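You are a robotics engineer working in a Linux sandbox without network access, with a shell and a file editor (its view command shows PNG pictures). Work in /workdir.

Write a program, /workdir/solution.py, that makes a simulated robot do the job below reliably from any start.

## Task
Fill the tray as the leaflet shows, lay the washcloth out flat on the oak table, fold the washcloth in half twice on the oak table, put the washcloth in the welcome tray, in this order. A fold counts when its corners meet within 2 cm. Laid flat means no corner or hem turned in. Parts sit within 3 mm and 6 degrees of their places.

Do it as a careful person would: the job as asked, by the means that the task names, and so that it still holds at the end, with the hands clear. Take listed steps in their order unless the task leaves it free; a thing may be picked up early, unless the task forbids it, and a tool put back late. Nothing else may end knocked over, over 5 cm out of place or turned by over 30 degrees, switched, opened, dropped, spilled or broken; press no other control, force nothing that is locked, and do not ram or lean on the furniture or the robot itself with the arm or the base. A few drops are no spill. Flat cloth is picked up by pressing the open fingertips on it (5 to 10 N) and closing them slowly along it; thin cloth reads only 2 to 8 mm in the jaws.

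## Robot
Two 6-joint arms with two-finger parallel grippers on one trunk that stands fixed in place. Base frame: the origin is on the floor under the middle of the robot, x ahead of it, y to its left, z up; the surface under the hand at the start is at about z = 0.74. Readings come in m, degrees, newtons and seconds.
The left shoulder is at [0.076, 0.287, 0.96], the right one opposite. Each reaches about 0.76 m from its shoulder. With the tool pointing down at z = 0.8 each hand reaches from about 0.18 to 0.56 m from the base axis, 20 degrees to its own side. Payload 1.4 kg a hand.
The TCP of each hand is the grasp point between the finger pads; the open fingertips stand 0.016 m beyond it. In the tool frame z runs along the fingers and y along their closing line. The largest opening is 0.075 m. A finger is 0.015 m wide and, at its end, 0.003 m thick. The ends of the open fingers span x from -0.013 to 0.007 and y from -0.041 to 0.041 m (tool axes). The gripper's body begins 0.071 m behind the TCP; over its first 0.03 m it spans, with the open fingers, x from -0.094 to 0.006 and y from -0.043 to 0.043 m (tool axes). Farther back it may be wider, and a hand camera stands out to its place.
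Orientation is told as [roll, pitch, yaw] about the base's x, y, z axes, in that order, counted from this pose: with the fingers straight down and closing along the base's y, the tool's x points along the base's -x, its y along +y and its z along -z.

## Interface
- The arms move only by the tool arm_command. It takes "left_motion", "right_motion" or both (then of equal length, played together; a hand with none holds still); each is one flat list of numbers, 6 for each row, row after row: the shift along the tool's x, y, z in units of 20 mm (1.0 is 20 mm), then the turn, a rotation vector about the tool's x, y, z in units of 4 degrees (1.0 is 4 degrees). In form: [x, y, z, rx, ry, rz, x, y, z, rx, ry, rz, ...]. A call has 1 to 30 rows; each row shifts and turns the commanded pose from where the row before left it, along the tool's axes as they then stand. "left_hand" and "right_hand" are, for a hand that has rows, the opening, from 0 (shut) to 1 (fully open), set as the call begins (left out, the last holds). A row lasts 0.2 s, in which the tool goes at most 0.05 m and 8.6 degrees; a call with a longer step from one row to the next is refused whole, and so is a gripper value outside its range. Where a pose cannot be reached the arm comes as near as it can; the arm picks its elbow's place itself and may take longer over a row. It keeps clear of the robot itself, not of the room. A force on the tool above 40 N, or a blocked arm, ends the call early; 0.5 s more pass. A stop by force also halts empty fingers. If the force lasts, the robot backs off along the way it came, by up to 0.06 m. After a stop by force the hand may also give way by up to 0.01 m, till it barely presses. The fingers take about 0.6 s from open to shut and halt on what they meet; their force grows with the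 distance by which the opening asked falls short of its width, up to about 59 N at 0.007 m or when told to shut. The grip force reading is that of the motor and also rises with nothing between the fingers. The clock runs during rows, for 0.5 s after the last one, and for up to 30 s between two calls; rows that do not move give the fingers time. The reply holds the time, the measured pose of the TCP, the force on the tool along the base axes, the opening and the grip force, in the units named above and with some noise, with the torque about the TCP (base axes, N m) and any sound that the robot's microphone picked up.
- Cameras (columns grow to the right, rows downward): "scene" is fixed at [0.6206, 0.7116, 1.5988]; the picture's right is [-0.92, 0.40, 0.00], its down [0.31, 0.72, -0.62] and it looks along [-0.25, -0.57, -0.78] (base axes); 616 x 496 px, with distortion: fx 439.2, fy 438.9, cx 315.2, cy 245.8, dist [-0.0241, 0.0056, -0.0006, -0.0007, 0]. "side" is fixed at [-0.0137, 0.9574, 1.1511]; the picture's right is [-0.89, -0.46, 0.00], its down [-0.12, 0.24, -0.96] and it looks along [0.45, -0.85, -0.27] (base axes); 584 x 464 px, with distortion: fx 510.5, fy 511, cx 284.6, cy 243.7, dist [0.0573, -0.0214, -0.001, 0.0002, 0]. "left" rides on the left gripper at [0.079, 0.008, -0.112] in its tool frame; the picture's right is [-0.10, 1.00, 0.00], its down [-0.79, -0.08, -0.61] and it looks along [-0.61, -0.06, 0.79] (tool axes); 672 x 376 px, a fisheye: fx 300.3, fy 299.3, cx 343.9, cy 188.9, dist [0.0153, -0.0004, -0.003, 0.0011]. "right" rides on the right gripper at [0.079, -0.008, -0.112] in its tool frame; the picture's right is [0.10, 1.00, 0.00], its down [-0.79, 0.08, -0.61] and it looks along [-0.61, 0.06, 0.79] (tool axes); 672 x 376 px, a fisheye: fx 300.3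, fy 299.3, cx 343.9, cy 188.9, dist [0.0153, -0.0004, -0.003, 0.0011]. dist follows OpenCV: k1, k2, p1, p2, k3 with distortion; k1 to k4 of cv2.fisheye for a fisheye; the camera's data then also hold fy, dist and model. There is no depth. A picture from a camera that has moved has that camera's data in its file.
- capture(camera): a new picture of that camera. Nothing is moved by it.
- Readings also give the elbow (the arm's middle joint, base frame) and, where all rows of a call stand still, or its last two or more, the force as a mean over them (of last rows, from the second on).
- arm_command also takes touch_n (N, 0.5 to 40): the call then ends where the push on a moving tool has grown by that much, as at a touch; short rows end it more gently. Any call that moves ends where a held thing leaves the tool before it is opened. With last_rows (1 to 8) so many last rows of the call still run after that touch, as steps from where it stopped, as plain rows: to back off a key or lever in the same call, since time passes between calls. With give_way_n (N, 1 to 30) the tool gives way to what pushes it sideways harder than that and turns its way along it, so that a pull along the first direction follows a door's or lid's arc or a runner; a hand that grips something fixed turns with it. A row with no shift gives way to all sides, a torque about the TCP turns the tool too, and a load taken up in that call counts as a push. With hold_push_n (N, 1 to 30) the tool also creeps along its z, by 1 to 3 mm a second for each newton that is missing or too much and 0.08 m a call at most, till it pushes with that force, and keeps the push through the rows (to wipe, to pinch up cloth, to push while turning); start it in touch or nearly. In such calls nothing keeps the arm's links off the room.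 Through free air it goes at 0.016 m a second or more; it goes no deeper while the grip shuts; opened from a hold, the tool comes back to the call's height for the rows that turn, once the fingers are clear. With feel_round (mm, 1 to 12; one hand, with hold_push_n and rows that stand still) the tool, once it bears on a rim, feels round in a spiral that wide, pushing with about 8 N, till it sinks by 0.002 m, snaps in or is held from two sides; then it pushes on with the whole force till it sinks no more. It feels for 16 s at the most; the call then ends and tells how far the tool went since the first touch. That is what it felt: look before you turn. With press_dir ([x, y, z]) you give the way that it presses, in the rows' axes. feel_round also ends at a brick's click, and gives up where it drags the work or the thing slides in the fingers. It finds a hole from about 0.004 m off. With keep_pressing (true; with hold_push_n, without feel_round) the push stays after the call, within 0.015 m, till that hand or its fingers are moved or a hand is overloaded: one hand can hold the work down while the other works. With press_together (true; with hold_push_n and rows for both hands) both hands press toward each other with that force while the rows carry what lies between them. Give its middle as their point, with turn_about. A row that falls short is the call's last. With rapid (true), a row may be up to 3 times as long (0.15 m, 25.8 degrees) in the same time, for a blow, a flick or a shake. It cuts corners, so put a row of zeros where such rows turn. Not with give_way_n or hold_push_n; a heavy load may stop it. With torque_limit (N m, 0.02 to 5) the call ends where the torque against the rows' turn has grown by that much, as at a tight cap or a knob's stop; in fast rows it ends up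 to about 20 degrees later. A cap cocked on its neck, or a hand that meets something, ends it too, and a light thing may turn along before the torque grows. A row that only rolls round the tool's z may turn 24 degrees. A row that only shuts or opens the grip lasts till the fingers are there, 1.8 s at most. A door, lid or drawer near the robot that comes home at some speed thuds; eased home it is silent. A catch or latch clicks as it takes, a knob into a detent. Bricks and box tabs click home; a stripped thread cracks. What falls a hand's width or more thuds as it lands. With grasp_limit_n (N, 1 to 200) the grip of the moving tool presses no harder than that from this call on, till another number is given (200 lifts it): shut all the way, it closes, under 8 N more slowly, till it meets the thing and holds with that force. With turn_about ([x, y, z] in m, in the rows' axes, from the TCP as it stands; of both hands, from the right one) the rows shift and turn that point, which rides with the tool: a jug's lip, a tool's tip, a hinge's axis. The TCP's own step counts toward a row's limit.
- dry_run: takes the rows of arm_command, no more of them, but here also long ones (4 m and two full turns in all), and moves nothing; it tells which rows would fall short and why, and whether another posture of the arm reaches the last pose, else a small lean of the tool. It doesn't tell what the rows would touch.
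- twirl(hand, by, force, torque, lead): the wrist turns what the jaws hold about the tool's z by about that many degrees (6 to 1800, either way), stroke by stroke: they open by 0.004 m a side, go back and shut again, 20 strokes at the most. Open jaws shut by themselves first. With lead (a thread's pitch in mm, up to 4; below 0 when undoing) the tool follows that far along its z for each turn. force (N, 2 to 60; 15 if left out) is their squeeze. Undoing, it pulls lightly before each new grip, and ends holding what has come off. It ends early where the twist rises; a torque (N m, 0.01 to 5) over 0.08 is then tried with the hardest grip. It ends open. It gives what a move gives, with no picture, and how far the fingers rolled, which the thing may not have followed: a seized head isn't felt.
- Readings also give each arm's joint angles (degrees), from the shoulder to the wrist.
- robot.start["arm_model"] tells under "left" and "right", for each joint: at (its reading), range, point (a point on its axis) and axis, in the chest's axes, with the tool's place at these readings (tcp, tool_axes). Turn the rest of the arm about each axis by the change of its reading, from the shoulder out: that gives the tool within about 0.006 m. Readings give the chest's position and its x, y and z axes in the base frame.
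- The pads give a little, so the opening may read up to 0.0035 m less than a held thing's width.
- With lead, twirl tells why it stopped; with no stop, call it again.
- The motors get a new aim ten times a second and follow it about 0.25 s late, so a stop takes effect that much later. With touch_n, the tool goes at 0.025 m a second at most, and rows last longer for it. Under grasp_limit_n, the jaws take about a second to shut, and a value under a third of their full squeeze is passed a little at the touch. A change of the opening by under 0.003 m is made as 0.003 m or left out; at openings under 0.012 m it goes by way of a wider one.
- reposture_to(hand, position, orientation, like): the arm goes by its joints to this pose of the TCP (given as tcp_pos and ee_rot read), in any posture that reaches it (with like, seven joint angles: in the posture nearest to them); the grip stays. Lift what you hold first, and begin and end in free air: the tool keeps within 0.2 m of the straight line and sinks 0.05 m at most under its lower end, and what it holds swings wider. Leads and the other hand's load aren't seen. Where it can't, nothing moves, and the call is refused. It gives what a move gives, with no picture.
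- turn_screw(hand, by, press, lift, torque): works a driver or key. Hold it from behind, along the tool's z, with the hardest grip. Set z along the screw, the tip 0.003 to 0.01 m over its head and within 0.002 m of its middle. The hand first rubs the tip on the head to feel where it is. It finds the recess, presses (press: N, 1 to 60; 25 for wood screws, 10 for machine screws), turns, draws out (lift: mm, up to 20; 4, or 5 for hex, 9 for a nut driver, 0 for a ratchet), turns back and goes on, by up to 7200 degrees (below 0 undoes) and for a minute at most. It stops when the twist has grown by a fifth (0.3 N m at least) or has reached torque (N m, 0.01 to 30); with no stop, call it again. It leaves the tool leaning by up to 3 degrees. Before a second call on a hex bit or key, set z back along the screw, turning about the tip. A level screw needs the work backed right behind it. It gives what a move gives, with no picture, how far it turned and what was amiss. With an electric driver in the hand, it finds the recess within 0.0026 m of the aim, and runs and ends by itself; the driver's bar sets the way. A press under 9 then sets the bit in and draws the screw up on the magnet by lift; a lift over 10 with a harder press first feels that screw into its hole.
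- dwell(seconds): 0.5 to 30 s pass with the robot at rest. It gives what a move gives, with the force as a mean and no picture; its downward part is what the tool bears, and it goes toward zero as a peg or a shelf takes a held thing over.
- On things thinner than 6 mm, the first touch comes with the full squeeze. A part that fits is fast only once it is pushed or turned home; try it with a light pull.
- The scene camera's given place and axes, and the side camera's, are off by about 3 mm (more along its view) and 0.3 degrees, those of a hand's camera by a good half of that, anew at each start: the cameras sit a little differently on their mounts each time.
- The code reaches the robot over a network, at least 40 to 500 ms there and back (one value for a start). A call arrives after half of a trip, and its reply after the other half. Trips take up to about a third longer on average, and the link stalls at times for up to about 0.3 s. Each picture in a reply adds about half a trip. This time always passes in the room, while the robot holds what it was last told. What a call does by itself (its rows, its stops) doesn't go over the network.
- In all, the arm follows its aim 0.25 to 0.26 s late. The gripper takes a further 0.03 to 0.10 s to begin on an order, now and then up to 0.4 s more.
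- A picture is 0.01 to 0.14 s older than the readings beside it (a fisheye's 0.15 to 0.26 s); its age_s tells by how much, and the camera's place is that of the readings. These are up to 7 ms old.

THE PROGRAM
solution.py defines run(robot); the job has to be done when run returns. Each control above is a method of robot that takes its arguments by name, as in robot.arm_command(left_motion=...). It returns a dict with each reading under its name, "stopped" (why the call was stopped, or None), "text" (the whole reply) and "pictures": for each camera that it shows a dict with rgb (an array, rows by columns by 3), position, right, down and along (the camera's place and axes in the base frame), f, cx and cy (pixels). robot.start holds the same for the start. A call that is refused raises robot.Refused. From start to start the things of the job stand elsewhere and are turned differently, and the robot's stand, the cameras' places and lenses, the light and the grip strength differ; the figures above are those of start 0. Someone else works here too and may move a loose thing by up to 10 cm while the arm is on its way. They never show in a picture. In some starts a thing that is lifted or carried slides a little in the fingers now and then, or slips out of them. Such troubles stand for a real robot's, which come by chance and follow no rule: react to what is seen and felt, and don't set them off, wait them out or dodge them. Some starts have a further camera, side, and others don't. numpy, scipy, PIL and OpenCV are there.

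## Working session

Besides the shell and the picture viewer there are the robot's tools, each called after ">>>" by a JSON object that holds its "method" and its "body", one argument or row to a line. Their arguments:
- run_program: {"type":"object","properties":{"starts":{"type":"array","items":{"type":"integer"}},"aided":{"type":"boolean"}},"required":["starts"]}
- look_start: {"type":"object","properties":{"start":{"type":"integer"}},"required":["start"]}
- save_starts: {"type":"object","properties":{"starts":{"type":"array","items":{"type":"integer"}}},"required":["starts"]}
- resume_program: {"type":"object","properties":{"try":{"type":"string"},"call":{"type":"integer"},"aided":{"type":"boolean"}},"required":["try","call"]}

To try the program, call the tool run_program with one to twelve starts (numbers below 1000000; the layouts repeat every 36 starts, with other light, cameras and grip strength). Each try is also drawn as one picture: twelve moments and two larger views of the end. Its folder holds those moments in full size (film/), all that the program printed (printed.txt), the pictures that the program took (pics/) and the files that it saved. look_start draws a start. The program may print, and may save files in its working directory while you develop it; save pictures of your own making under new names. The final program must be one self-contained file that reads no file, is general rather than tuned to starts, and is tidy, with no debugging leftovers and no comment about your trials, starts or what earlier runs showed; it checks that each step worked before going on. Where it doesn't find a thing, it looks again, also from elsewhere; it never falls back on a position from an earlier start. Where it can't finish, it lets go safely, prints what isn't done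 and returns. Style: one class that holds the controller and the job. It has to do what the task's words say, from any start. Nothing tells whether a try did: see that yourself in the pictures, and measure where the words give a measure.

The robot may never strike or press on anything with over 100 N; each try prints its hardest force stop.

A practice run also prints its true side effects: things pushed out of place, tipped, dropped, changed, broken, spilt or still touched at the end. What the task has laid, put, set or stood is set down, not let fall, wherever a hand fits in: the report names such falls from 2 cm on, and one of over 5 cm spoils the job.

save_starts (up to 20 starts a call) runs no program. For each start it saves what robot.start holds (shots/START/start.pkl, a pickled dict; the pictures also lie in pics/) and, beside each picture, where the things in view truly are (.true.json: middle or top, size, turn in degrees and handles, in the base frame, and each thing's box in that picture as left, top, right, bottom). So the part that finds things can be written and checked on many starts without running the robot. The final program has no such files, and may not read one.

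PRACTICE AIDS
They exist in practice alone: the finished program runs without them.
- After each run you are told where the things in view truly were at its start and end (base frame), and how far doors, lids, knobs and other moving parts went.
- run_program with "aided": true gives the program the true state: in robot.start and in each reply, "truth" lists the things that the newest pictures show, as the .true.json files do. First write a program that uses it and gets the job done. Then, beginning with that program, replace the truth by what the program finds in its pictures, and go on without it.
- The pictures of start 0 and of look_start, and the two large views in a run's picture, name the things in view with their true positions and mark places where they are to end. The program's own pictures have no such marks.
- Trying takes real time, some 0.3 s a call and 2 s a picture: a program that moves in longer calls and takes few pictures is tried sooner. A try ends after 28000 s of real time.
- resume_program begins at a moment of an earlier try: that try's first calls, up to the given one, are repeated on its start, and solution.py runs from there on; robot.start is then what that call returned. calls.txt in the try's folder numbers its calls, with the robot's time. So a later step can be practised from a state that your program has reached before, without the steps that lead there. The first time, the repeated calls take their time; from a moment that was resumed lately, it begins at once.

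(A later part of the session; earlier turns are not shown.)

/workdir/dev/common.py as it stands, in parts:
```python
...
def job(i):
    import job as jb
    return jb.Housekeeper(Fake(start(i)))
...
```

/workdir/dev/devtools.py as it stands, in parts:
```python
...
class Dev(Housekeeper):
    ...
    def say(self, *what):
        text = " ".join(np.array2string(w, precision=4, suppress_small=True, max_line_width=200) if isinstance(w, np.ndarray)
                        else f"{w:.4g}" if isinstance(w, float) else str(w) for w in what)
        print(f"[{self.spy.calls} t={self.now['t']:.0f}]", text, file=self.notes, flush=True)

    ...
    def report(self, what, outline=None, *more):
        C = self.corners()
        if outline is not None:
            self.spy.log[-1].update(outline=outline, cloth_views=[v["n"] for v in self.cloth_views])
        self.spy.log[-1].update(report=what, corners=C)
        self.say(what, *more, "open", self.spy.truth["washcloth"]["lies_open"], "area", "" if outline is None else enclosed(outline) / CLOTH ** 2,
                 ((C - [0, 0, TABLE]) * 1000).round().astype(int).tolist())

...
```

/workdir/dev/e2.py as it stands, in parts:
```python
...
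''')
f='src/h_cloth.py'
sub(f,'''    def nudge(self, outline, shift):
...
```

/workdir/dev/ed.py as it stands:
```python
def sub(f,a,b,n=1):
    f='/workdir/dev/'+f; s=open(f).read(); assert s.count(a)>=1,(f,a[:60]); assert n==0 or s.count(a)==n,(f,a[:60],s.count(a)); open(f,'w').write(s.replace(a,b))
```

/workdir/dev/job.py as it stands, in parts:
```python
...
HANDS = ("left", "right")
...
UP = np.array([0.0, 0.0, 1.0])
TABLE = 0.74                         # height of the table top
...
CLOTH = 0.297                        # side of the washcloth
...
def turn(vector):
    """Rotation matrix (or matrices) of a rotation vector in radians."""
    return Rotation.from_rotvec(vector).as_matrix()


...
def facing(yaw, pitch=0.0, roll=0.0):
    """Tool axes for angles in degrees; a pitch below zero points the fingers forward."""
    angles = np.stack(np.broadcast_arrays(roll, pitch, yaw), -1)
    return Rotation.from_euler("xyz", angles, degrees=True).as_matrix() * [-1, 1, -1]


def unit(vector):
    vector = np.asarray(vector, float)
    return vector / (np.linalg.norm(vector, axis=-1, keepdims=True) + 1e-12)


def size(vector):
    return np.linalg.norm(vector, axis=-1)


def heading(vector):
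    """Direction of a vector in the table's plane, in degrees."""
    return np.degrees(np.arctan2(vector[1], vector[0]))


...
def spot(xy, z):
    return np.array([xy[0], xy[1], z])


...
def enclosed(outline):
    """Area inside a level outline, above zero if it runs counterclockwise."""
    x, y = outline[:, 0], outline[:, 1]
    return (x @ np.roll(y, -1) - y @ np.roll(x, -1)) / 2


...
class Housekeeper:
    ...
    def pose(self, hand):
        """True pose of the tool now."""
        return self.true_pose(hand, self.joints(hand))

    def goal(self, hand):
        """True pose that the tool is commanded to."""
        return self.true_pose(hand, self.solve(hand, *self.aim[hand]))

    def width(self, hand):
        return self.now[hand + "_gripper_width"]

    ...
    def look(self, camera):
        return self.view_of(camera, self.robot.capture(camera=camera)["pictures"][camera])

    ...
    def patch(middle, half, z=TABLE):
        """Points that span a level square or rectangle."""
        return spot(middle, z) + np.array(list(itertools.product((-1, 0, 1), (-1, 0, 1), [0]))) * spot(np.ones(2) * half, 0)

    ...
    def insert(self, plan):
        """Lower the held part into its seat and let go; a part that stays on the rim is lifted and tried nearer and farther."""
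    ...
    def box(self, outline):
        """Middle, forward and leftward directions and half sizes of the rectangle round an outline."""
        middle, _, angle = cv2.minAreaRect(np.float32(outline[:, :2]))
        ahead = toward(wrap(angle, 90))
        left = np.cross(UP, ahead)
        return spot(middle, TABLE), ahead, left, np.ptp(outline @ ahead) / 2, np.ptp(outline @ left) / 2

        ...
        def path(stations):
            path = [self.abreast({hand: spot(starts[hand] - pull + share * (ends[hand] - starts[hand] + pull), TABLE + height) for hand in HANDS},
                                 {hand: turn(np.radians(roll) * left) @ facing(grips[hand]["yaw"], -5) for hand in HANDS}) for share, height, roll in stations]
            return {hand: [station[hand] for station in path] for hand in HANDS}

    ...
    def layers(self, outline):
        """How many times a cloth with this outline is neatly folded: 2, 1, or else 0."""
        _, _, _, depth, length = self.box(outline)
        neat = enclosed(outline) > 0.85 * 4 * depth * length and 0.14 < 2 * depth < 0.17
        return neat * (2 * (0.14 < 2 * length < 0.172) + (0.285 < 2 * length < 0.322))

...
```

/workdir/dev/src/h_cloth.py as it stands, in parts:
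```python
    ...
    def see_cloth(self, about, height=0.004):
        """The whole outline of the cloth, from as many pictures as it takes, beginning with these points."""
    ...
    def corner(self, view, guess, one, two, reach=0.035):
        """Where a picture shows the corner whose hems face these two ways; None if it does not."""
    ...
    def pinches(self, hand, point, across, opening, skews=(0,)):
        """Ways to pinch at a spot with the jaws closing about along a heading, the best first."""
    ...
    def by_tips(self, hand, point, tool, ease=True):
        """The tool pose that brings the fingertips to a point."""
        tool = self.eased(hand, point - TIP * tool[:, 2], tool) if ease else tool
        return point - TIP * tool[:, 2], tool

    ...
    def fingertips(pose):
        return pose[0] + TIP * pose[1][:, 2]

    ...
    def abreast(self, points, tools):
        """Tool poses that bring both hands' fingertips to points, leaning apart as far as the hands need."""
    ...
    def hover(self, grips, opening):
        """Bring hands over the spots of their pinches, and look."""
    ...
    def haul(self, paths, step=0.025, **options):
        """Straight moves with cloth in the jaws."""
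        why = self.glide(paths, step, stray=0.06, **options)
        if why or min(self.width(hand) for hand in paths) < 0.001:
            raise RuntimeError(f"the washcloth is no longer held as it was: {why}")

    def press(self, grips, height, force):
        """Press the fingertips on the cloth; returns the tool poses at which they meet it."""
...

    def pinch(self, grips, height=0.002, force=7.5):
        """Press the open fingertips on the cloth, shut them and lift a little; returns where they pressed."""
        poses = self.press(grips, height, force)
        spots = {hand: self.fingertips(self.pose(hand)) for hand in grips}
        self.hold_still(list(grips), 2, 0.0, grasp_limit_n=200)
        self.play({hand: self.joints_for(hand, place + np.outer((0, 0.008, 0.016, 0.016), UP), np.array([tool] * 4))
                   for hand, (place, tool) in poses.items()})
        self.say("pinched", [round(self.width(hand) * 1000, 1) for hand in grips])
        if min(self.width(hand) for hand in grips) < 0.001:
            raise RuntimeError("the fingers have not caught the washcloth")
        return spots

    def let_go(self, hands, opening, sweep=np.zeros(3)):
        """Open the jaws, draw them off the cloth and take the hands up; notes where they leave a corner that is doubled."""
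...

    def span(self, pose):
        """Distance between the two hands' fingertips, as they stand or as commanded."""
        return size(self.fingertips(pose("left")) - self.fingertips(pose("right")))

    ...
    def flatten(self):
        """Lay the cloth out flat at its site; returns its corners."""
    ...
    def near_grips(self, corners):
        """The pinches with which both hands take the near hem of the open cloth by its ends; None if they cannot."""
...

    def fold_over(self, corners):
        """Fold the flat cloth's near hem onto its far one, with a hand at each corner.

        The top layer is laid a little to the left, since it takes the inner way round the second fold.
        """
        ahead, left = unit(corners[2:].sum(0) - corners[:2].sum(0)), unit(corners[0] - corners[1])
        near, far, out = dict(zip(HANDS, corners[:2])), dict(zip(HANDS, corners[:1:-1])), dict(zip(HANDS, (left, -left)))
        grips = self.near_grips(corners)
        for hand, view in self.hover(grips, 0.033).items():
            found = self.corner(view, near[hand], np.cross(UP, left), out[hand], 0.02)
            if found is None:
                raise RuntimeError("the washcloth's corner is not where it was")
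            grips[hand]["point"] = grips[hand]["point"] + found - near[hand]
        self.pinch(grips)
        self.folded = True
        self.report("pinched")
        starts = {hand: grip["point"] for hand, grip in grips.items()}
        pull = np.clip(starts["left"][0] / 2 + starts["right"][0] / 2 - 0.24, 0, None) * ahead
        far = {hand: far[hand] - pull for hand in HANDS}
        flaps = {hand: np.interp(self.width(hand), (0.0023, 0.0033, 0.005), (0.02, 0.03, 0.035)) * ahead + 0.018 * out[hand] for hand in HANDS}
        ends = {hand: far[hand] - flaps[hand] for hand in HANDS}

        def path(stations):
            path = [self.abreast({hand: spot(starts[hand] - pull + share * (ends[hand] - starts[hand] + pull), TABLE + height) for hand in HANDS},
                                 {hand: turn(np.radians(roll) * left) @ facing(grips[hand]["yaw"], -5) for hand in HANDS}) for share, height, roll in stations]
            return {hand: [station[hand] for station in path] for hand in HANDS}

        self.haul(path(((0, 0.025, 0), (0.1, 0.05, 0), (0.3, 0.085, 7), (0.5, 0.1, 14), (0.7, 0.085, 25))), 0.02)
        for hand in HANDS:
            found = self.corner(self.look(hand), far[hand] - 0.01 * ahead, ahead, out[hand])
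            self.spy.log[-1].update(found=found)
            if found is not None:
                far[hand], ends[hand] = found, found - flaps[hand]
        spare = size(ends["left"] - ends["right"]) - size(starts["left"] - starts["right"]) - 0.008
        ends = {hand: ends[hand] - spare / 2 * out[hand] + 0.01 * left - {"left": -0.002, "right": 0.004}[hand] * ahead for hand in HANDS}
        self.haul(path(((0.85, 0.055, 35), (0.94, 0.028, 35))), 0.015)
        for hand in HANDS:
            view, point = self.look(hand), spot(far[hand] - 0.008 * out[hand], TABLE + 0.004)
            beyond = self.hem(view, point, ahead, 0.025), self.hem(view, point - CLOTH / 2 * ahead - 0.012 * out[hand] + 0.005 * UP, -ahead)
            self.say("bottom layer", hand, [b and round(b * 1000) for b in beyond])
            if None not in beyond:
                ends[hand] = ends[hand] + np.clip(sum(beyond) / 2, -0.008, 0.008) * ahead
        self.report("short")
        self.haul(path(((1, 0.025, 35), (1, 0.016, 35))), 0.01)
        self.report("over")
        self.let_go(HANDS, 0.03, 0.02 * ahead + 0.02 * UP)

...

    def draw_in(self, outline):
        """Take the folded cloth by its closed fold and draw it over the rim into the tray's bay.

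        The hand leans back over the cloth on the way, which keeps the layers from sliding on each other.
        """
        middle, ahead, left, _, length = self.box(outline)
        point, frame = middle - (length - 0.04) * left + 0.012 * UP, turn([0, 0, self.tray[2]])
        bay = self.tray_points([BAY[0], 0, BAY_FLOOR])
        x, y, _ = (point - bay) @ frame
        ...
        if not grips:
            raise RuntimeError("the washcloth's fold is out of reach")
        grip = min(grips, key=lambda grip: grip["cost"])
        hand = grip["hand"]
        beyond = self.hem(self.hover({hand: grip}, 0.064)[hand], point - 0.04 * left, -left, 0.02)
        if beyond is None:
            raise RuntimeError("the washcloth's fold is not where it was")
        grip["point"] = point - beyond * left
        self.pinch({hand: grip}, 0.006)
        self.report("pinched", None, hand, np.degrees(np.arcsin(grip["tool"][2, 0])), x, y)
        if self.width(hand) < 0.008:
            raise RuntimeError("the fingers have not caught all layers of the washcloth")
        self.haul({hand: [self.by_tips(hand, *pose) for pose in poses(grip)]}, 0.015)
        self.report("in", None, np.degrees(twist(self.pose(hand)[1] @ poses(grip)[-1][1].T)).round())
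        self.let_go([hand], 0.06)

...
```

View /workdir/v/a.png

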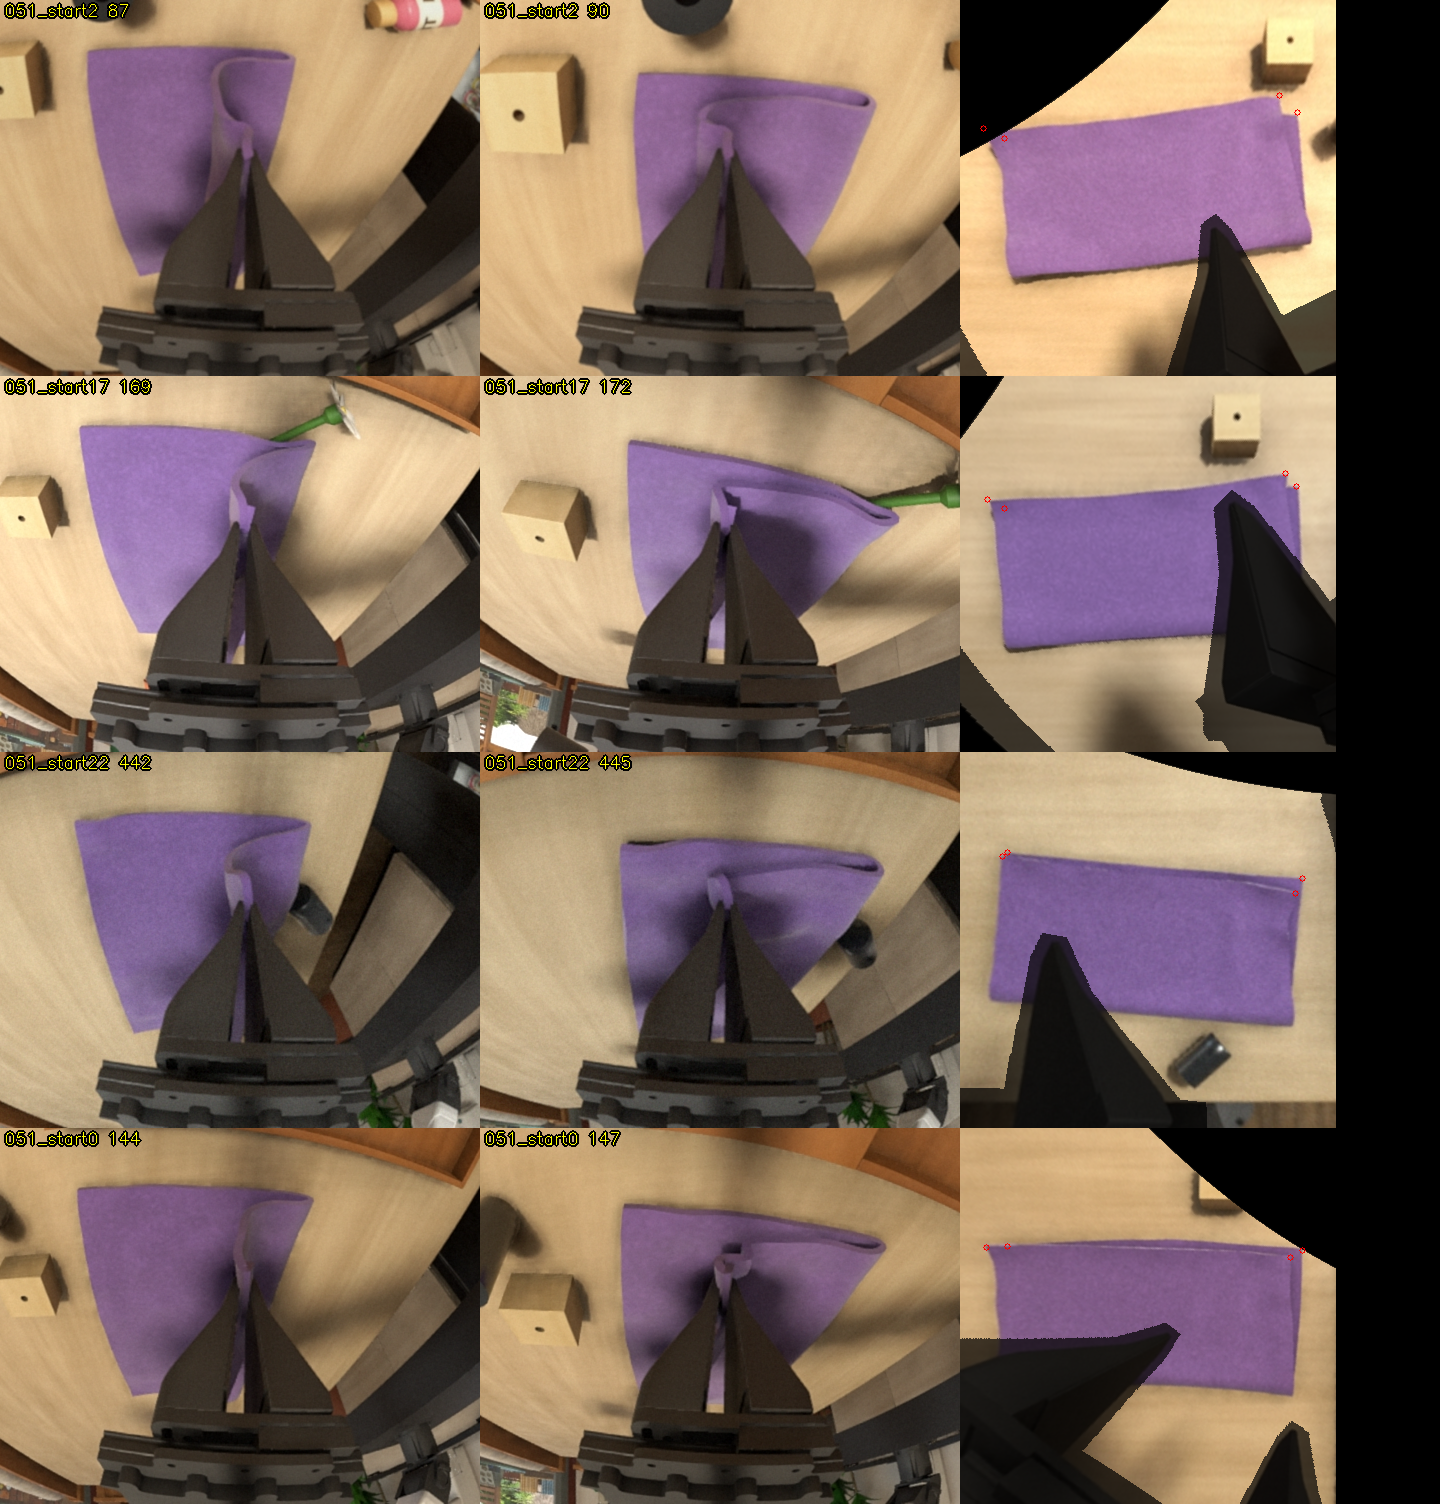

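```bash
cd /workdir/dev; python3 - <<'E'
V=["4,60,0,0,0","4,45,20,0,0"]
open('/workdir/dev/variant.txt','w').write(" ".join(f"{s},{v}" for s in ("17,175","0,150") for v in V))
E
cat variant.txt
```

```text
17,175,4,60,0,0,0 17,175,4,45,20,0,0 0,150,4,60,0,0,0 0,150,4,45,20,0,0
```

>>> {"method": "resume_program", "body": {
  "try": "051_start17",
  "call": 175,
  "aided": true
}}

```text
start 17: the program ran to its end; ended at 377 s after 7 calls; force stops 0; side effects: none; picture: runs/053_start17/film.png
truly, at the start (base frame, m): monoi flask middle [0.579, -0.193, 0.779], turned 50.0 degrees; lotion flask middle [0.238, -0.337, 0.779], turned 94.0 degrees; bath salts flask middle [0.526, -0.335, 0.779], turned 87.0 degrees; guest soap middle [0.435, -0.325, 0.752], turned 42.0 degrees; bud vase middle [0.576, -0.28, 0.764], turned -15.0 degrees; tiare flower middle [0.54, 0.001, 0.751], turned -44.0 degrees; washcloth middle [0.31, 0.102, 0.757], its own corners [[0.272, 0.199, 0.743], [0.342, 0.12, 0.743], [0.435, 0.008, 0.743], [0.185, 0.052, 0.743]], 39% lying open; oak table top [0.525, 0.375, 0.74], turned -90.0 degrees; welcome tray top [0.333, -0.175, 0.746], turned -90.0 degrees; flower block middle [0.575, 0.055, 0.754], turned -90.0 degrees; welcome tray middle [0.38, -0.175, 0.751], turned -90.0 degrees
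truly, at the end (base frame, m): monoi flask middle [0.579, -0.193, 0.779], turned 50.0 degrees; lotion flask middle [0.238, -0.337, 0.779], turned 94.0 degrees; bath salts flask middle [0.526, -0.335, 0.779], turned 87.0 degrees; guest soap middle [0.435, -0.325, 0.752], turned 42.0 degrees; bud vase middle [0.576, -0.28, 0.764], turned -15.0 degrees; tiare flower middle [0.374, -0.028, 0.751], turned -58.0 degrees; washcloth middle [0.444, 0.139, 0.746], its own corners [[0.5, 0.286, 0.743], [0.521, -0.01, 0.743], [0.527, 0.004, 0.755], [0.504, 0.297, 0.753]], 52% lying open; oak table top [0.525, 0.375, 0.74], turned -90.0 degrees; welcome tray top [0.333, -0.175, 0.746], turned -90.0 degrees; flower block middle [0.575, 0.055, 0.754], turned -90.0 degrees; welcome tray middle [0.38, -0.175, 0.751], turned -90.0 degrees; leaflet middle [0.758, -0.169, 0.873], turned -89.0 degrees; orange t-shirt middle [0.412, 0.599, 0.766], its own corners (two of the hem, then the upper outer ends) [[0.43, 0.591, 0.741], [0.396, 0.65, 0.741], [0.374, 0.686, 0.745], [0.479, 0.526, 0.741]], the middle of its top edge [0.412, 0.714, 0.741], 24% lying open
17,175,4,60,0,0,0 open [[28, 21, 2], [23, -11, 16]] end [[31, 21, -4], [43, -15, -5]]
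```

>>> {"method": "resume_program", "body": {
  "try": "051_start17",
  "call": 175,
  "aided": true
}}

```text
start 17: the program ran to its end; ended at 377 s after 7 calls; force stops 0; side effects: none; picture: runs/054_start17/film.png
truly, at the start (base frame, m): monoi flask middle [0.579, -0.193, 0.779], turned 50.0 degrees; lotion flask middle [0.238, -0.337, 0.779], turned 94.0 degrees; bath salts flask middle [0.526, -0.335, 0.779], turned 87.0 degrees; guest soap middle [0.435, -0.325, 0.752], turned 42.0 degrees; bud vase middle [0.576, -0.28, 0.764], turned -15.0 degrees; tiare flower middle [0.54, 0.001, 0.751], turned -44.0 degrees; washcloth middle [0.31, 0.102, 0.757], its own corners [[0.272, 0.199, 0.743], [0.342, 0.12, 0.743], [0.435, 0.008, 0.743], [0.185, 0.052, 0.743]], 39% lying open; oak table top [0.525, 0.375, 0.74], turned -90.0 degrees; welcome tray top [0.333, -0.175, 0.746], turned -90.0 degrees; flower block middle [0.575, 0.055, 0.754], turned -90.0 degrees; welcome tray middle [0.38, -0.175, 0.751], turned -90.0 degrees
truly, at the end (base frame, m): monoi flask middle [0.579, -0.193, 0.779], turned 50.0 degrees; lotion flask middle [0.238, -0.337, 0.779], turned 94.0 degrees; bath salts flask middle [0.526, -0.335, 0.779], turned 87.0 degrees; guest soap middle [0.435, -0.325, 0.752], turned 42.0 degrees; bud vase middle [0.576, -0.28, 0.764], turned -15.0 degrees; tiare flower middle [0.373, -0.028, 0.751], turned -57.0 degrees; washcloth middle [0.444, 0.139, 0.746], its own corners [[0.5, 0.286, 0.743], [0.519, -0.012, 0.743], [0.526, 0.003, 0.752], [0.504, 0.297, 0.753]], 51% lying open; oak table top [0.525, 0.375, 0.74], turned -90.0 degrees; welcome tray top [0.333, -0.175, 0.746], turned -90.0 degrees; flower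 block middle [0.575, 0.055, 0.754], turned -90.0 degrees; welcome tray middle [0.38, -0.175, 0.751], turned -90.0 degrees; leaflet middle [0.758, -0.169, 0.873], turned -89.0 degrees; orange t-shirt middle [0.412, 0.599, 0.766], its own corners (two of the hem, then the upper outer ends) [[0.43, 0.591, 0.741], [0.396, 0.65, 0.741], [0.374, 0.686, 0.745], [0.479, 0.526, 0.741]], the middle of its top edge [0.412, 0.714, 0.741], 24% lying open
17,175,4,45,20,0,0 open [[31, 21, -4], [42, -14, -3]] end [[31, 21, -4], [42, -16, -8]]
```

>>> {"method": "resume_program", "body": {
  "try": "051_start0",
  "call": 150,
  "aided": true
}}

```text
start 0: the program ran to its end; ended at 360 s after 7 calls; force stops 0; side effects: none; picture: runs/055_start0/film.png
truly, at the start (base frame, m): monoi flask middle [0.43, -0.341, 0.779], turned -104.0 degrees; lotion flask middle [0.261, -0.349, 0.779], turned 59.0 degrees; bath salts flask middle [0.318, -0.346, 0.779], turned 75.0 degrees; guest soap middle [0.608, -0.24, 0.752], turned -160.0 degrees; bud vase middle [0.591, -0.013, 0.764], turned -142.0 degrees; tiare flower middle [0.58, -0.112, 0.751], turned 138.0 degrees; washcloth middle [0.373, 0.149, 0.758], its own corners [[0.385, 0.245, 0.743], [0.411, 0.144, 0.743], [0.427, -0.003, 0.754], [0.255, 0.192, 0.743]], 38% lying open; oak table top [0.525, 0.375, 0.74], turned -90.0 degrees; welcome tray top [0.333, -0.175, 0.746], turned -90.0 degrees; welcome tray middle [0.38, -0.175, 0.751], turned -90.0 degrees; flower block middle [0.575, 0.055, 0.754], turned -90.0 degrees
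truly, at the end (base frame, m): monoi flask middle [0.43, -0.341, 0.779], turned -104.0 degrees; lotion flask middle [0.261, -0.349, 0.779], turned 59.0 degrees; bath salts flask middle [0.318, -0.346, 0.779], turned 75.0 degrees; guest soap middle [0.608, -0.24, 0.752], turned -160.0 degrees; bud vase middle [0.591, -0.013, 0.764], turned -142.0 degrees; tiare flower middle [0.58, -0.112, 0.751], turned 138.0 degrees; washcloth middle [0.447, 0.129, 0.746], its own corners [[0.512, 0.275, 0.746], [0.52, -0.022, 0.743], [0.513, -0.008, 0.751], [0.509, 0.285, 0.757]], 52% lying open; oak table top [0.525, 0.375, 0.74], turned -90.0 degrees; welcome tray top [0.333, -0.175, 0.746], turned -90.0 degrees; flower block middle [0.575, 0.055, 0.754], turned -90.0 degrees; welcome tray middle [0.38, -0.175, 0.751], turned -90.0 degrees; leaflet middle [0.754, -0.125, 0.873], turned -90.0 degrees; orange t-shirt middle [0.412, 0.599, 0.766], its own corners (two of the hem, then the upper outer ends) [[0.43, 0.591, 0.741], [0.396, 0.65, 0.741], [0.374, 0.686, 0.745], [0.479, 0.526, 0.741]], the middle of its top edge [0.412, 0.714, 0.741], 24% lying open
0,150,4,60,0,0,0 open [[23, 18, 4], [28, -14, 8]] end [[26, 18, 1], [32, -14, -1]]
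```

>>> {"method": "resume_program", "body": {
  "try": "051_start0",
  "call": 150,
  "aided": true
}}

```text
start 0: the program ran to its end; ended at 359 s after 7 calls; force stops 0; side effects: none; picture: runs/056_start0/film.png
truly, at the start (base frame, m): monoi flask middle [0.43, -0.341, 0.779], turned -104.0 degrees; lotion flask middle [0.261, -0.349, 0.779], turned 59.0 degrees; bath salts flask middle [0.318, -0.346, 0.779], turned 75.0 degrees; guest soap middle [0.608, -0.24, 0.752], turned -160.0 degrees; bud vase middle [0.591, -0.013, 0.764], turned -142.0 degrees; tiare flower middle [0.58, -0.112, 0.751], turned 138.0 degrees; washcloth middle [0.373, 0.149, 0.758], its own corners [[0.385, 0.245, 0.743], [0.411, 0.144, 0.743], [0.427, -0.003, 0.754], [0.255, 0.192, 0.743]], 38% lying open; oak table top [0.525, 0.375, 0.74], turned -90.0 degrees; welcome tray top [0.333, -0.175, 0.746], turned -90.0 degrees; welcome tray middle [0.38, -0.175, 0.751], turned -90.0 degrees; flower block middle [0.575, 0.055, 0.754], turned -90.0 degrees
truly, at the end (base frame, m): monoi flask middle [0.43, -0.341, 0.779], turned -104.0 degrees; lotion flask middle [0.261, -0.349, 0.779], turned 59.0 degrees; bath salts flask middle [0.318, -0.346, 0.779], turned 75.0 degrees; guest soap middle [0.608, -0.24, 0.752], turned -160.0 degrees; bud vase middle [0.591, -0.013, 0.764], turned -142.0 degrees; tiare flower middle [0.58, -0.112, 0.751], turned 138.0 degrees; washcloth middle [0.447, 0.129, 0.746], its own corners [[0.512, 0.275, 0.746], [0.52, -0.022, 0.743], [0.514, -0.008, 0.751], [0.509, 0.285, 0.757]], 51% lying open; oak table top [0.525, 0.375, 0.74], turned -90.0 degrees; welcome tray top [0.333, -0.175, 0.746], turned -90.0 degrees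; flower block middle [0.575, 0.055, 0.754], turned -90.0 degrees; welcome tray middle [0.38, -0.175, 0.751], turned -90.0 degrees; leaflet middle [0.754, -0.125, 0.873], turned -90.0 degrees; orange t-shirt middle [0.412, 0.599, 0.766], its own corners (two of the hem, then the upper outer ends) [[0.43, 0.591, 0.741], [0.396, 0.65, 0.741], [0.374, 0.686, 0.745], [0.479, 0.526, 0.741]], the middle of its top edge [0.412, 0.714, 0.741], 24% lying open
0,150,4,45,20,0,0 open [[26, 18, 1], [33, -14, -1]] end [[26, 18, 1], [33, -14, -1]]
```

```bash
cd /workdir/dev; cat > t105.py <<'E'
import sys,re
from common import *
import job as jb
H=job(0)
r1=[];r2=[]
for d in sorted(sum([glob.glob(f'/workdir/runs/{a}_*') for a in sys.argv[1].split(',')],[])):
    if not os.path.exists(d+'/log.pkl'): continue
    L=pickle.load(open(d+'/log.pkl','rb'))['log']; name=os.path.basename(d)
    for e in L:
        if e.get('report') in('fold1','fold2') and 'outline' in e and not e['kind'].startswith('old'):
            O=e['outline']; m,ah,le,dp,ln=H.box(O); C=(e['corners']-m)@np.array([ah,le,jb.UP]).T*1000; P=(O-m)@np.array([ah,le]).T*1000
            n=H.layers(O)
            if n==2:
                sp=jb.size(C[:,None,:2]-C[:,:2]).max()
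                dl=np.ptp(P[P[:,1]>ln*1000-45,0]); lf=np.ptp(P[P[:,0]>dp*1000-45,1])
                r2.append((sp,np.ptp(C[:,0]),np.ptp(C[:,1]),dp*2000,ln*2000,dl,lf,jb.enclosed(O)**.5*1000,name))
            elif n==1 and e['report']=='fold1':
                for s in (1,-1):
                    c=C[C[:,1]*s>0]
                    if len(c)==2:
                        c=c[np.argsort(c[:,2])]; r1.append((*(c[1]-c[0])[:2],np.ptp(P[P[:,1]*s>ln*1000-45,0]),dp*2000,ln*2000,name+' LR'[s]))
print('spread sx sy | depth length | left-depth far-length sqrtarea')
for r in sorted(r2): print('%3.0f %3.0f %3.0f | %3.0f %3.0f | %3.0f %3.0f %3.0f %s'%r)
A=np.array([r[:5] for r in r1]); 
for lo,hi in ((-40,-12),(-12,-6),(-6,0),(0,6),(6,12),(12,40)):
    s=(A[:,0]>lo)&(A[:,0]<=hi); print(lo,hi,s.sum(),np.sort(A[s,2]).round().astype(int) if s.sum()<14 else (A[s,2].mean().round(1),A[s,2].std().round(1)))
E
python3 t105.py 042,043,045,046,048,049,051
```

```text
spread sx sy | depth length | left-depth far-length sqrtarea
  9   4   8 | 152 152 | 145 149 146 049_start15
  9   4   9 | 151 153 | 150 151 147 049_start12
 13  10   9 | 148 154 | 148 154 147 042_start4
 14  10  13 | 157 154 | 157 154 151 049_start13
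 14  13  13 | 146 157 | 144 157 148 049_start16
 14   4  14 | 151 154 | 149 154 148 042_start32
 14  13  10 | 152 155 | 150 155 148 049_start2
 16  13  13 | 150 157 | 150 155 149 049_start9
 16   3  16 | 150 157 | 148 156 148 042_start20
 16   5  15 | 151 156 | 147 156 148 042_start3
 17  14  14 | 154 156 | 154 156 148 049_start7
 17  17   7 | 148 154 | 146 154 147 042_start27
 18  16  16 | 154 156 | 154 156 150 049_start1
 20  13  16 | 151 159 | 148 159 150 051_start19
 20  15  16 | 151 155 | 149 155 148 051_start22
 20   8  19 | 149 158 | 149 158 149 049_start14
 20   6  20 | 149 161 | 148 159 150 042_start30
 20  17  18 | 149 152 | 149 151 146 051_start2
 22  21  14 | 158 158 | 158 158 150 042_start6
 23  23  10 | 154 153 | 154 153 150 049_start11
 30   6  30 | 149 161 | 149 160 151 051_start16
 31  16  26 | 160 161 | 160 161 153 051_start22
 32  15  28 | 159 163 | 155 163 153 042_start10
 32   7  32 | 148 164 | 146 163 151 051_start17
 33  19  31 | 157 164 | 157 164 156 049_start0
 34  16  31 | 150 163 | 150 161 152 051_start19
 36  15  33 | 149 165 | 148 165 153 051_start1
 37  13  34 | 152 165 | 149 165 154 051_start16
 38   4  38 | 148 160 | 145 160 150 051_start9
 39   9  39 | 152 169 | 146 167 155 051_start1
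 48  27  40 | 158 156 | 158 156 151 051_start2
-40 -12 2 [147 156]
-12 -6 6 [144 145 146 146 147 150]
-6 0 29 (np.float64(145.0), np.float64(1.6))
0 6 18 (np.float64(145.8), np.float64(2.5))
6 12 9 [146 148 148 148 149 149 150 150 150]
12 40 4 [148 148 149 156]
```

```bash
cd /workdir/runs; for d in 051_*; do echo "$d: $(grep -E '\] (spread|tumble|nudge|smooth|TROUBLE|fold1|fold2|stowed|before)' $d/notes.txt | sed -E 's/^\[[^]]*\] //; s/^spread.*/S/; s/^tumble.*/T/; s/^nudge.*/N/; s/^smooth.*/m/; s/^fold1.*\] ([0-9]) open.*/F1=\1/; s/^fold2.*\] ([0-9]) open.*/F2=\1/; s/^stowed.*/stowed/; s/^before.*//; s/TROUBLE the fingers have not caught the washcloth/!miss/; s/TROUBLE the fingers have not caught both.*/!one/; s/TROUBLE the hands cannot get down.*/!down/; s/TROUBLE the washcloth is no longer held as it was/!lost/; s/TROUBLE /!/' | tr '\n' ' ')"; tail -c 200 $d/printed.txt | grep -o 'RuntimeError.*'; done
```

```text
051_start0: S !down m S m F1=1 !one F2=1 !one F2=1 !one F2=1 T T S S S m F1=1 !one F2=1 
RuntimeError: the washcloth is not folded
051_start1: S S m F1=1 F2=2 T T S m m S S m !miss F1=0 S m F1=1 !one F2=1 F2=2  stowed 
051_start11: S S S !lost: row 5 (row 5: the arm would meet the other arm; short by 0.01 m and 7.0 degrees) S S !lost: row 8 (row 8: the arm would meet the robot's body; short by 0.001 m and 3.0 degrees) S S S S S S S 
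RuntimeError: the washcloth does not lie flat
051_start14: N S S S S S S S m m S S 
RuntimeError: the washcloth does not lie flat
051_start16: S S m F1=1 !one F2=1 F2=2 T T S T S T S S m !miss F1=0 !miss F1=0 S m !miss F1=0 S m F1=1 !one F2=1 F2=2  stowed stowed 
051_start17: N S S !down m S F1=1 !one F2=1 F2=2 T T T T T T T T T T T T 
RuntimeError: the washcloth does not lie flat
051_start18: S m m S m m S S S !lost: row 4 (row 4: the arm would meet the other arm; short by 0.003 m and 2.0 degrees) S S !down S 
RuntimeError: the washcloth does not lie flat
051_start19: S S S m m F1=1 !one F2=1 F2=2 T T T T S S m F1=1 F2=2  stowed 
051_start2: S m F1=1 F2=2 T T T T S S T S S m S F1=1 !one F2=1 !the washcloth's ends are not to be seen F2=1 F2=2  stowed 
051_start22: S m S S !miss S m !the left arm was stopped on its way S m m F1=1 F2=2 T T T T S S m m F1=1 F2=2  stowed 
051_start7: N S S S S !lost: row 5 (row 5: the arm would meet the other arm; short by 0.008 m and 1.0 degrees) 
RuntimeError: the right arm cannot get out of the way
051_start9: N S m S !down m S m S !down m F1=1 F2=2 T T T T T T T T T T T T 
RuntimeError: the washcloth does not lie flat
```

```bash
cd /workdir/runs; for s in 17 9 22 19; do echo == $s; awk '/fold2 .* 2 open/{f=1} f' 051_start$s/notes.txt | grep -E '\] (seen|tumble|pinched \[|spread)' | sed -E 's/^\[[^]]*\] //; s/seen [^ ]+ open [^ ]+ area (....)[^ ]*/\n\1/' | tr '\n' ' ' | sed -E 's/  0\./\n0./g' | head -7 | cut -c1-190; echo; done
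```

```text
== 17
 0.26 [[507, 278, 3], [503, 299, 21], [503, 310, 6], [511, 284, 7]] tumble [0.5093 0.1626 0.744 ] pinched [7.9]
0.17 [[398, 298, 3], [371, 376, 8], [395, 363, 5], [396, 329, 3]] tumble [0.3208 0.2324 0.744 ] pinched [11.4]
0.16 [[374, 289, 3], [390, 366, 3], [382, 350, 3], [375, 320, 2]] tumble [0.3802 0.2959 0.744 ] pinched [15.7]
0.17 [[375, 298, 3], [405, 405, 4], [395, 335, 2], [379, 316, 3]] tumble [0.3856 0.2961 0.744 ] pinched [12.7]
0.18 [[377, 308, 4], [399, 424, 3], [396, 346, 2], [382, 327, 3]] tumble [0.387
0.3056 0.744 ] pinched [15.1]
0.17 [[385, 301, 5], [412, 419, 3], [423, 337, 3], [402, 317, 3]] tumble [0.393 0.299 0.744] pinched [15.6]

== 9
 0.27 [[518, 206, 3], [513, 235, 22], [516, 244, 3], [517, 214, 7]] tumble [0.5072 0.092
0.744 ] pinched [8.4]
0.17 [[411, 221, 8], [405, 284, 13], [418, 269, 5], [401, 245, 4]] tumble [0.3221 0.1885 0.744 ] pinched [16.8]
0.17 [[345, 232, 13], [370, 275, 1], [363, 230, 3], [357, 235, 8]] tumble [0.3927 0.2252 0.744 ] pinched [16.2]
0.18 [[346, 278, 10], [369, 333, 2], [354, 271, 3], [354, 276, 7]] tumble [0.3886 0.2331 0.744 ] pinched [12.2]
0.18 [[353, 273, 7], [370, 333, 2], [365, 272, 3], [372, 275, 6]] tumble [0.3826 0.237
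0.744 ] pinched [11.0]

== 22
 0.26 [[512, 210, 10], [513, 211, 3], [511, 200, 23], [498, 215, 16]] tumble [0.5141 0.0799 0.744 ] pinched [9.2]
0.22 [[518, 217, 3], [538, 158, 3], [445, 305, 12], [477, 258, 3]] tumble [0.4154 0.161
0.744 ] pinched [17.5]
0.21 [[476, 263, 3], [526, 234, 3], [455, 256, 3], [433, 196, 3]] tumble [0.4303 0.1922 0.744 ] pinched [9.0]
0.32 [[414, 123, 9], [476, 112, 3], [394, 237, 32], [467, 253, 21]] tumble [0.5437 0.1209 0.744 ] pinched [4.9]
0.26 [[508, 188, 5], [498, 187, 3], [429, 106, 3], [449, 121, 10]] spread -1 [ 463.  312. -107.  -30.] [333.  97.  31.  45.] pinched [11.3, 5.9]
0.43 [[430, 236, 3], [448, 210, 5], [401, -75, 5], [492, -25, 8]] spread 1 [433. 239.  76.  45.] [492. -22. -33. -45.] pinched [3.1, 5.5]

== 19
 0.27 [[522, 233, 3], [515, 254, 14], [506, 263, 5], [519, 232, 17]] tumble [0.5001 0.1164 0.744 ] pinched [8.8]
0.19 [[380, 170, 3], [374, 360, 10], [368, 365, 8], [402, 264, 3]] tumble [0.3854 0.2018 0.744 ] pinched [7.5]
0.32 [[361, 288, 57], [337, 170, 2], [318, 100, 6], [377, 86, 25]] tumble [0.3049 0.0899 0.744 ] pinched [8.6]
0.27 [[401, 212, 3], [428, 119, 3], [385, 269, 34], [437, 316, 14]] tumble [0.4087 0.14 
0.744 ] pinched [4.2]
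0.34 [[466, 97, 3], [387, 315, 19], [436, 97, 3], [333, 31, 3]] spread -1 [ 382.  317. -106.  -45.] [278.  53.  21.  45.] pinched [5.5, 8.6]
0.49 [[400, 77, 11], [236, 303, 14], [459, 130, 7], [295, -55, 24]] spread 1 [239. 319.  89.  30.] [455. 130.  11. -45.] pinched [2.4, 4.2]
```

```bash
cd /workdir/dev; cp -r src src_ctx15a; cat ed.py; cat > /tmp/e1.py <<'E'
import sys,re; sys.path.insert(0,'/workdir/dev')
from ed import sub
f='src/h_cloth.py'
s=open('/workdir/dev/'+f).read()
a=s.index('    def fold_over(self'); b=s.index('    def draw_in(self')
new='''    def fold_over(self, corners):
        """Fold the flat cloth's near hem onto its far one, with a hand at each corner.

        The top layer is laid a little to the left, since it takes the inner way round the second fold.
        """
        ahead, left = unit(corners[2:].sum(0) - corners[:2].sum(0)), unit(corners[0] - corners[1])
        near, far, out = dict(zip(HANDS, corners[:2])), dict(zip(HANDS, corners[:1:-1])), dict(zip(HANDS, (left, -left)))
        grips = self.near_grips(corners)
        for hand, view in self.hover(grips, 0.033).items():
            found = self.corner(view, near[hand], np.cross(UP, left), out[hand], 0.02)
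            if found is None:
                raise RuntimeError("the washcloth's corner is not where it was")
            grips[hand]["point"] = grips[hand]["point"] + found - near[hand]
        self.pinch(grips, least=0.003)
        self.folded = True
        self.report("pinched")
        starts = {hand: grip["point"] for hand, grip in grips.items()}
        pull = np.clip(starts["left"][0] / 2 + starts["right"][0] / 2 - 0.24, 0, None) * ahead
        far = {hand: far[hand] - pull for hand in HANDS}
        flaps = {hand: 0.032 * ahead + 0.018 * out[hand] for hand in HANDS}
        ends, lags = {hand: far[hand] - flaps[hand] for hand in HANDS}, dict.fromkeys(HANDS, 0)

        def carry(stations, step):
            path = [self.abreast(
                {hand: spot(starts[hand] - pull + share * (ends[hand] - starts[hand] + pull), TABLE + height) + lags[hand] for hand in HANDS},
                {hand: turn(np.radians(roll) * left) @ facing(grips[hand]["yaw"], -5) for hand in HANDS}) for share, height, roll in stations]
            self.haul({hand: [station[hand] for station in path] for hand in HANDS}, step)

        carry(((0, 0.025, 0), (0.1, 0.05, 0), (0.3, 0.08, 7), (0.5, 0.088, 14), (0.7, 0.075, 25)), 0.02)
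        for hand in HANDS:
            found = self.corner(self.look(hand), far[hand] - 0.01 * ahead, ahead, out[hand])
            self.spy.log[-1].update(found=found)
            if found is not None:
                far[hand], ends[hand] = found, found - flaps[hand]
        spare = size(ends["left"] - ends["right"]) - size(starts["left"] - starts["right"]) - 0.008
        ends = {hand: ends[hand] - spare / 2 * out[hand] + 0.006 * left for hand in HANDS}
        carry(((0.84, 0.05, 35), (0.93, 0.03, 35)), 0.015)
        pulling = (self.lag("left") - self.lag("right")) @ left / 2
        for hand in HANDS:
            view, point = self.look(hand), spot(far[hand] - 0.008 * out[hand], TABLE + 0.004)
            beyond = self.hem(view, point, ahead, 0.025), self.hem(view, point - CLOTH / 2 * ahead - 0.012 * out[hand] + 0.005 * UP, -ahead)
            self.say("bottom layer", hand, [b and round(b * 1000) for b in beyond])
            if None not in beyond:
                ends[hand] = ends[hand] + np.clip(sum(beyond) / 2, -0.008, 0.008) * ahead
            lags[hand] = self.lag(hand) - pulling * out[hand]
        self.report("short")
        carry(((0.98, 0.026, 35), (1, 0.02, 35)), 0.01)
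        self.report("over")
        self.let_go(HANDS, 0.05, 0.02 * ahead + 0.02 * UP)

    def fold_across(self, outline):
        """Fold the right end of the once folded cloth onto its left end, moving in line with the first fold.

        The outer finger is set just off the end, so that it scoops up both layers.
        """
        middle, ahead, left, _, length = self.box(outline)
        along = (outline - middle) @ left
        near = [outline[(abs(along - side * (length - 0.035)) < 0.02) & ((outline - middle) @ ahead < 0)].mean(0) for side in (1, -1)]
        left = unit(near[0] - near[1])
        hand, ahead = "left", np.cross(left, UP)
        line = spot(middle + ((near[0] - middle) @ ahead + 0.104) * ahead, TABLE + 0.004)
        grip = next((grip for grip in self.pinches(hand, line - (length - 0.019) * left, heading(left), 0.042) if abs(grip["yaw"]) < 90), None)
        if not grip:
            raise RuntimeError("the washcloth's end is out of reach")
        beyond = self.hem(self.hover({hand: grip}, 0.042)[hand], line - length * left, -left, 0.02)
        if beyond is None:
            raise RuntimeError("the washcloth's end is not where it was")
        grip["point"] = grip["point"] - beyond * left
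        start = self.pinch({hand: grip}, 0.003, 0.0046)[hand]
        self.report("pinched")
        hem = line + ((start - line) @ ahead - 0.002) * ahead + (length - 0.008) * left

        def carry(stations, step, lag=0):
            self.haul({hand: [self.by_tips(hand, spot(start + share * (hem - 0.032 * left - start), TABLE + height) + lag,
                                           turn(-np.radians(roll) * ahead) @ grip["tool"]) for share, height, roll in stations]}, step)

        carry(((0.1, 0.045, 0), (0.3, 0.085, 9), (0.5, 0.1, 18), (0.7, 0.085, 32), (0.84, 0.062, 45), (0.93, 0.036, 45)), 0.018)
        beyond = self.hem(self.look(hand), hem + 0.005 * ahead, left, 0.03)
        self.say("left hem", beyond, self.lag(hand) * 1000)
        hem = hem + (beyond or 0) * left
        carry(((0.99, 0.033, 45), (1, 0.025, 45)), 0.01, self.lag(hand))
        self.report("over")
        self.let_go([hand], 0.035, 0.02 * left + 0.02 * UP)

    def layers(self, outline, leeway):
        """How many times a cloth with this outline is neatly folded: 2, 1, or else 0; corners that miss each other make it larger."""
        middle, ahead, left, _, length = self.box(outline)
        depth = max(np.ptp(outline[side * (outline - middle) @ left > length - 0.045] @ ahead) for side in (1, -1))
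        if depth < 0.138 or enclosed(outline) < 1.7 * depth * length:
            return 0
        if 0.14 < 2 * length and max(depth, 2 * length) < 0.158 + leeway:
            return 2
        return int(0.285 < 2 * length < 0.318 + leeway and depth < 0.153 + leeway)

    def fold_twice(self):
        """Lay the cloth out flat and fold it twice, beginning anew where a fold goes wrong."""
        done = tries = 0
        for attempt in range(2 * self.patience):
            corners = None if done else self.flatten()
            with self.attempt(self.abandon_cloth):
                self.fold_across(outline) if done else self.fold_over(corners)
            outline = self.see_cloth(self.patch((0.45, self.site[1] + 0.07 * done), (0.1, 0.17 - 0.07 * done)), 0.008 + 0.004 * done)
            count = self.layers(outline, 0.0005 * max(attempt - 5, 0))
            self.report(f"fold{done + 1}", outline, np.array(self.box(outline)[3:]) * 2000, count)
            if count == 2 and done:
                return
            tries = tries + 1 if done else 0
            done = int(count == 1 and tries < 3)
        raise RuntimeError("the washcloth is not folded")

'''
open('/workdir/dev/'+f,'w').write(s[:a]+new+s[b:])
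sub(f,'''    def pinch(self, grips, height=0.002, force=7.5):
        """Press the open fingertips on the cloth, shut them and lift a little; returns where they pressed."""
        poses = self.press(grips, height, force)''','''    def pinch(self, grips, height=0.002, least=0.001):
        """Press the open fingertips on the cloth, shut them on at least this thickness and lift a little; returns where they pressed."""
        poses = self.press(grips, height, 7.5)''')
sub(f,'''        if min(self.width(hand) for hand in grips) < 0.001:
            raise RuntimeError("the fingers have not caught the washcloth")''','''        if min(self.width(hand) for hand in grips) < least:
            raise RuntimeError("the fingers have not caught enough of the washcloth")''')
sub(f,'''        self.pinch({hand: grip}, 0.006)
        self.report("pinched", None, hand, np.degrees(np.arcsin(grip["tool"][2, 0])), x, y)
        if self.width(hand) < 0.008:
            raise RuntimeError("the fingers have not caught all layers of the washcloth")
''','''        self.pinch({hand: grip}, 0.006, 0.008)
        self.report("pinched", None, hand, np.degrees(np.arcsin(grip["tool"][2, 0])), x, y)
''')
sub(f,'''    def span(self, pose):''','''    def lag(self, hand):
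        """How far a hand's fingertips trail their command."""
        return self.fingertips(self.goal(hand)) - self.fingertips(self.pose(hand))

    def span(self, pose):''')
E
python3 /tmp/e1.py; cd ../runs; for s in 0 17 18 9; do grep -B1 -A0 "cannot get down" 051_start$s/notes.txt | cut -c1-120; done; grep -n "stopped on its way" 051_start22/notes.txt; tail -5 051_start7/notes.txt | cut -c1-200; for s in 16 1; do grep -B1 "not caught the" 051_start$s/notes.txt | grep pinched; done
```

```text
def sub(f,a,b,n=1):
    f='/workdir/dev/'+f; s=open(f).read(); assert s.count(a)>=1,(f,a[:60]); assert n==0 or s.count(a)==n,(f,a[:60],s.count(a)); open(f,'w').write(s.replace(a,b))
[56 t=141] seen 0.03534 open 0.9 area 0.881 [[527, 248, 7], [512, -48, 3], [237, -20, 30], [244, 255, 3]]
[61 t=152] TROUBLE the hands cannot get down to the washcloth
[99 t=222] seen 0.02064 open 0.95 area 0.9337 [[519, 269, 3], [527, -28, 3], [247, -33, 22], [228, 248, 3]]
[104 t=234] TROUBLE the hands cannot get down to the washcloth
[246 t=671] tip again True [-0.1538  1.3164  2.    ]
[247 t=675] TROUBLE the hands cannot get down to the washcloth
[112 t=248] seen 0.0256 open 0.94 area 0.9138 [[546, 192, 7], [518, -103, 5], [239, -80, 7], [252, 206, 3]]
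[117 t=256] TROUBLE the hands cannot get down to the washcloth
--
[213 t=459] seen 0.02756 open 0.93 area 0.9072 [[531, 212, 8], [525, -86, 3], [244, -76, 10], [241, 203, 7]]
[218 t=468] TROUBLE the hands cannot get down to the washcloth
35:[159 t=368] TROUBLE the left arm was stopped on its way
[120 t=242] spread -1 [ 522.  129. -128.  -30.] [244. 166. -55.  45.]
[124 t=250] tip again True [3.2079 5.4396 2.    ]
[124 t=250] tip again True [-3.021   1.3805  2.    ]
[128 t=258] pinched [4.2, 4.2]
[129 t=259] TROUBLE the washcloth is no longer held as it was: row 5 (row 5: the arm would meet the other arm; short by 0.008 m and 1.0 degrees)
[374 t=945] pinched [0.0, 3.6]
[402 t=1009] pinched [0.0, 5.3]
[478 t=1208] pinched [0.0, 4.8]
[327 t=861] pinched [0.0, 4.8]
```

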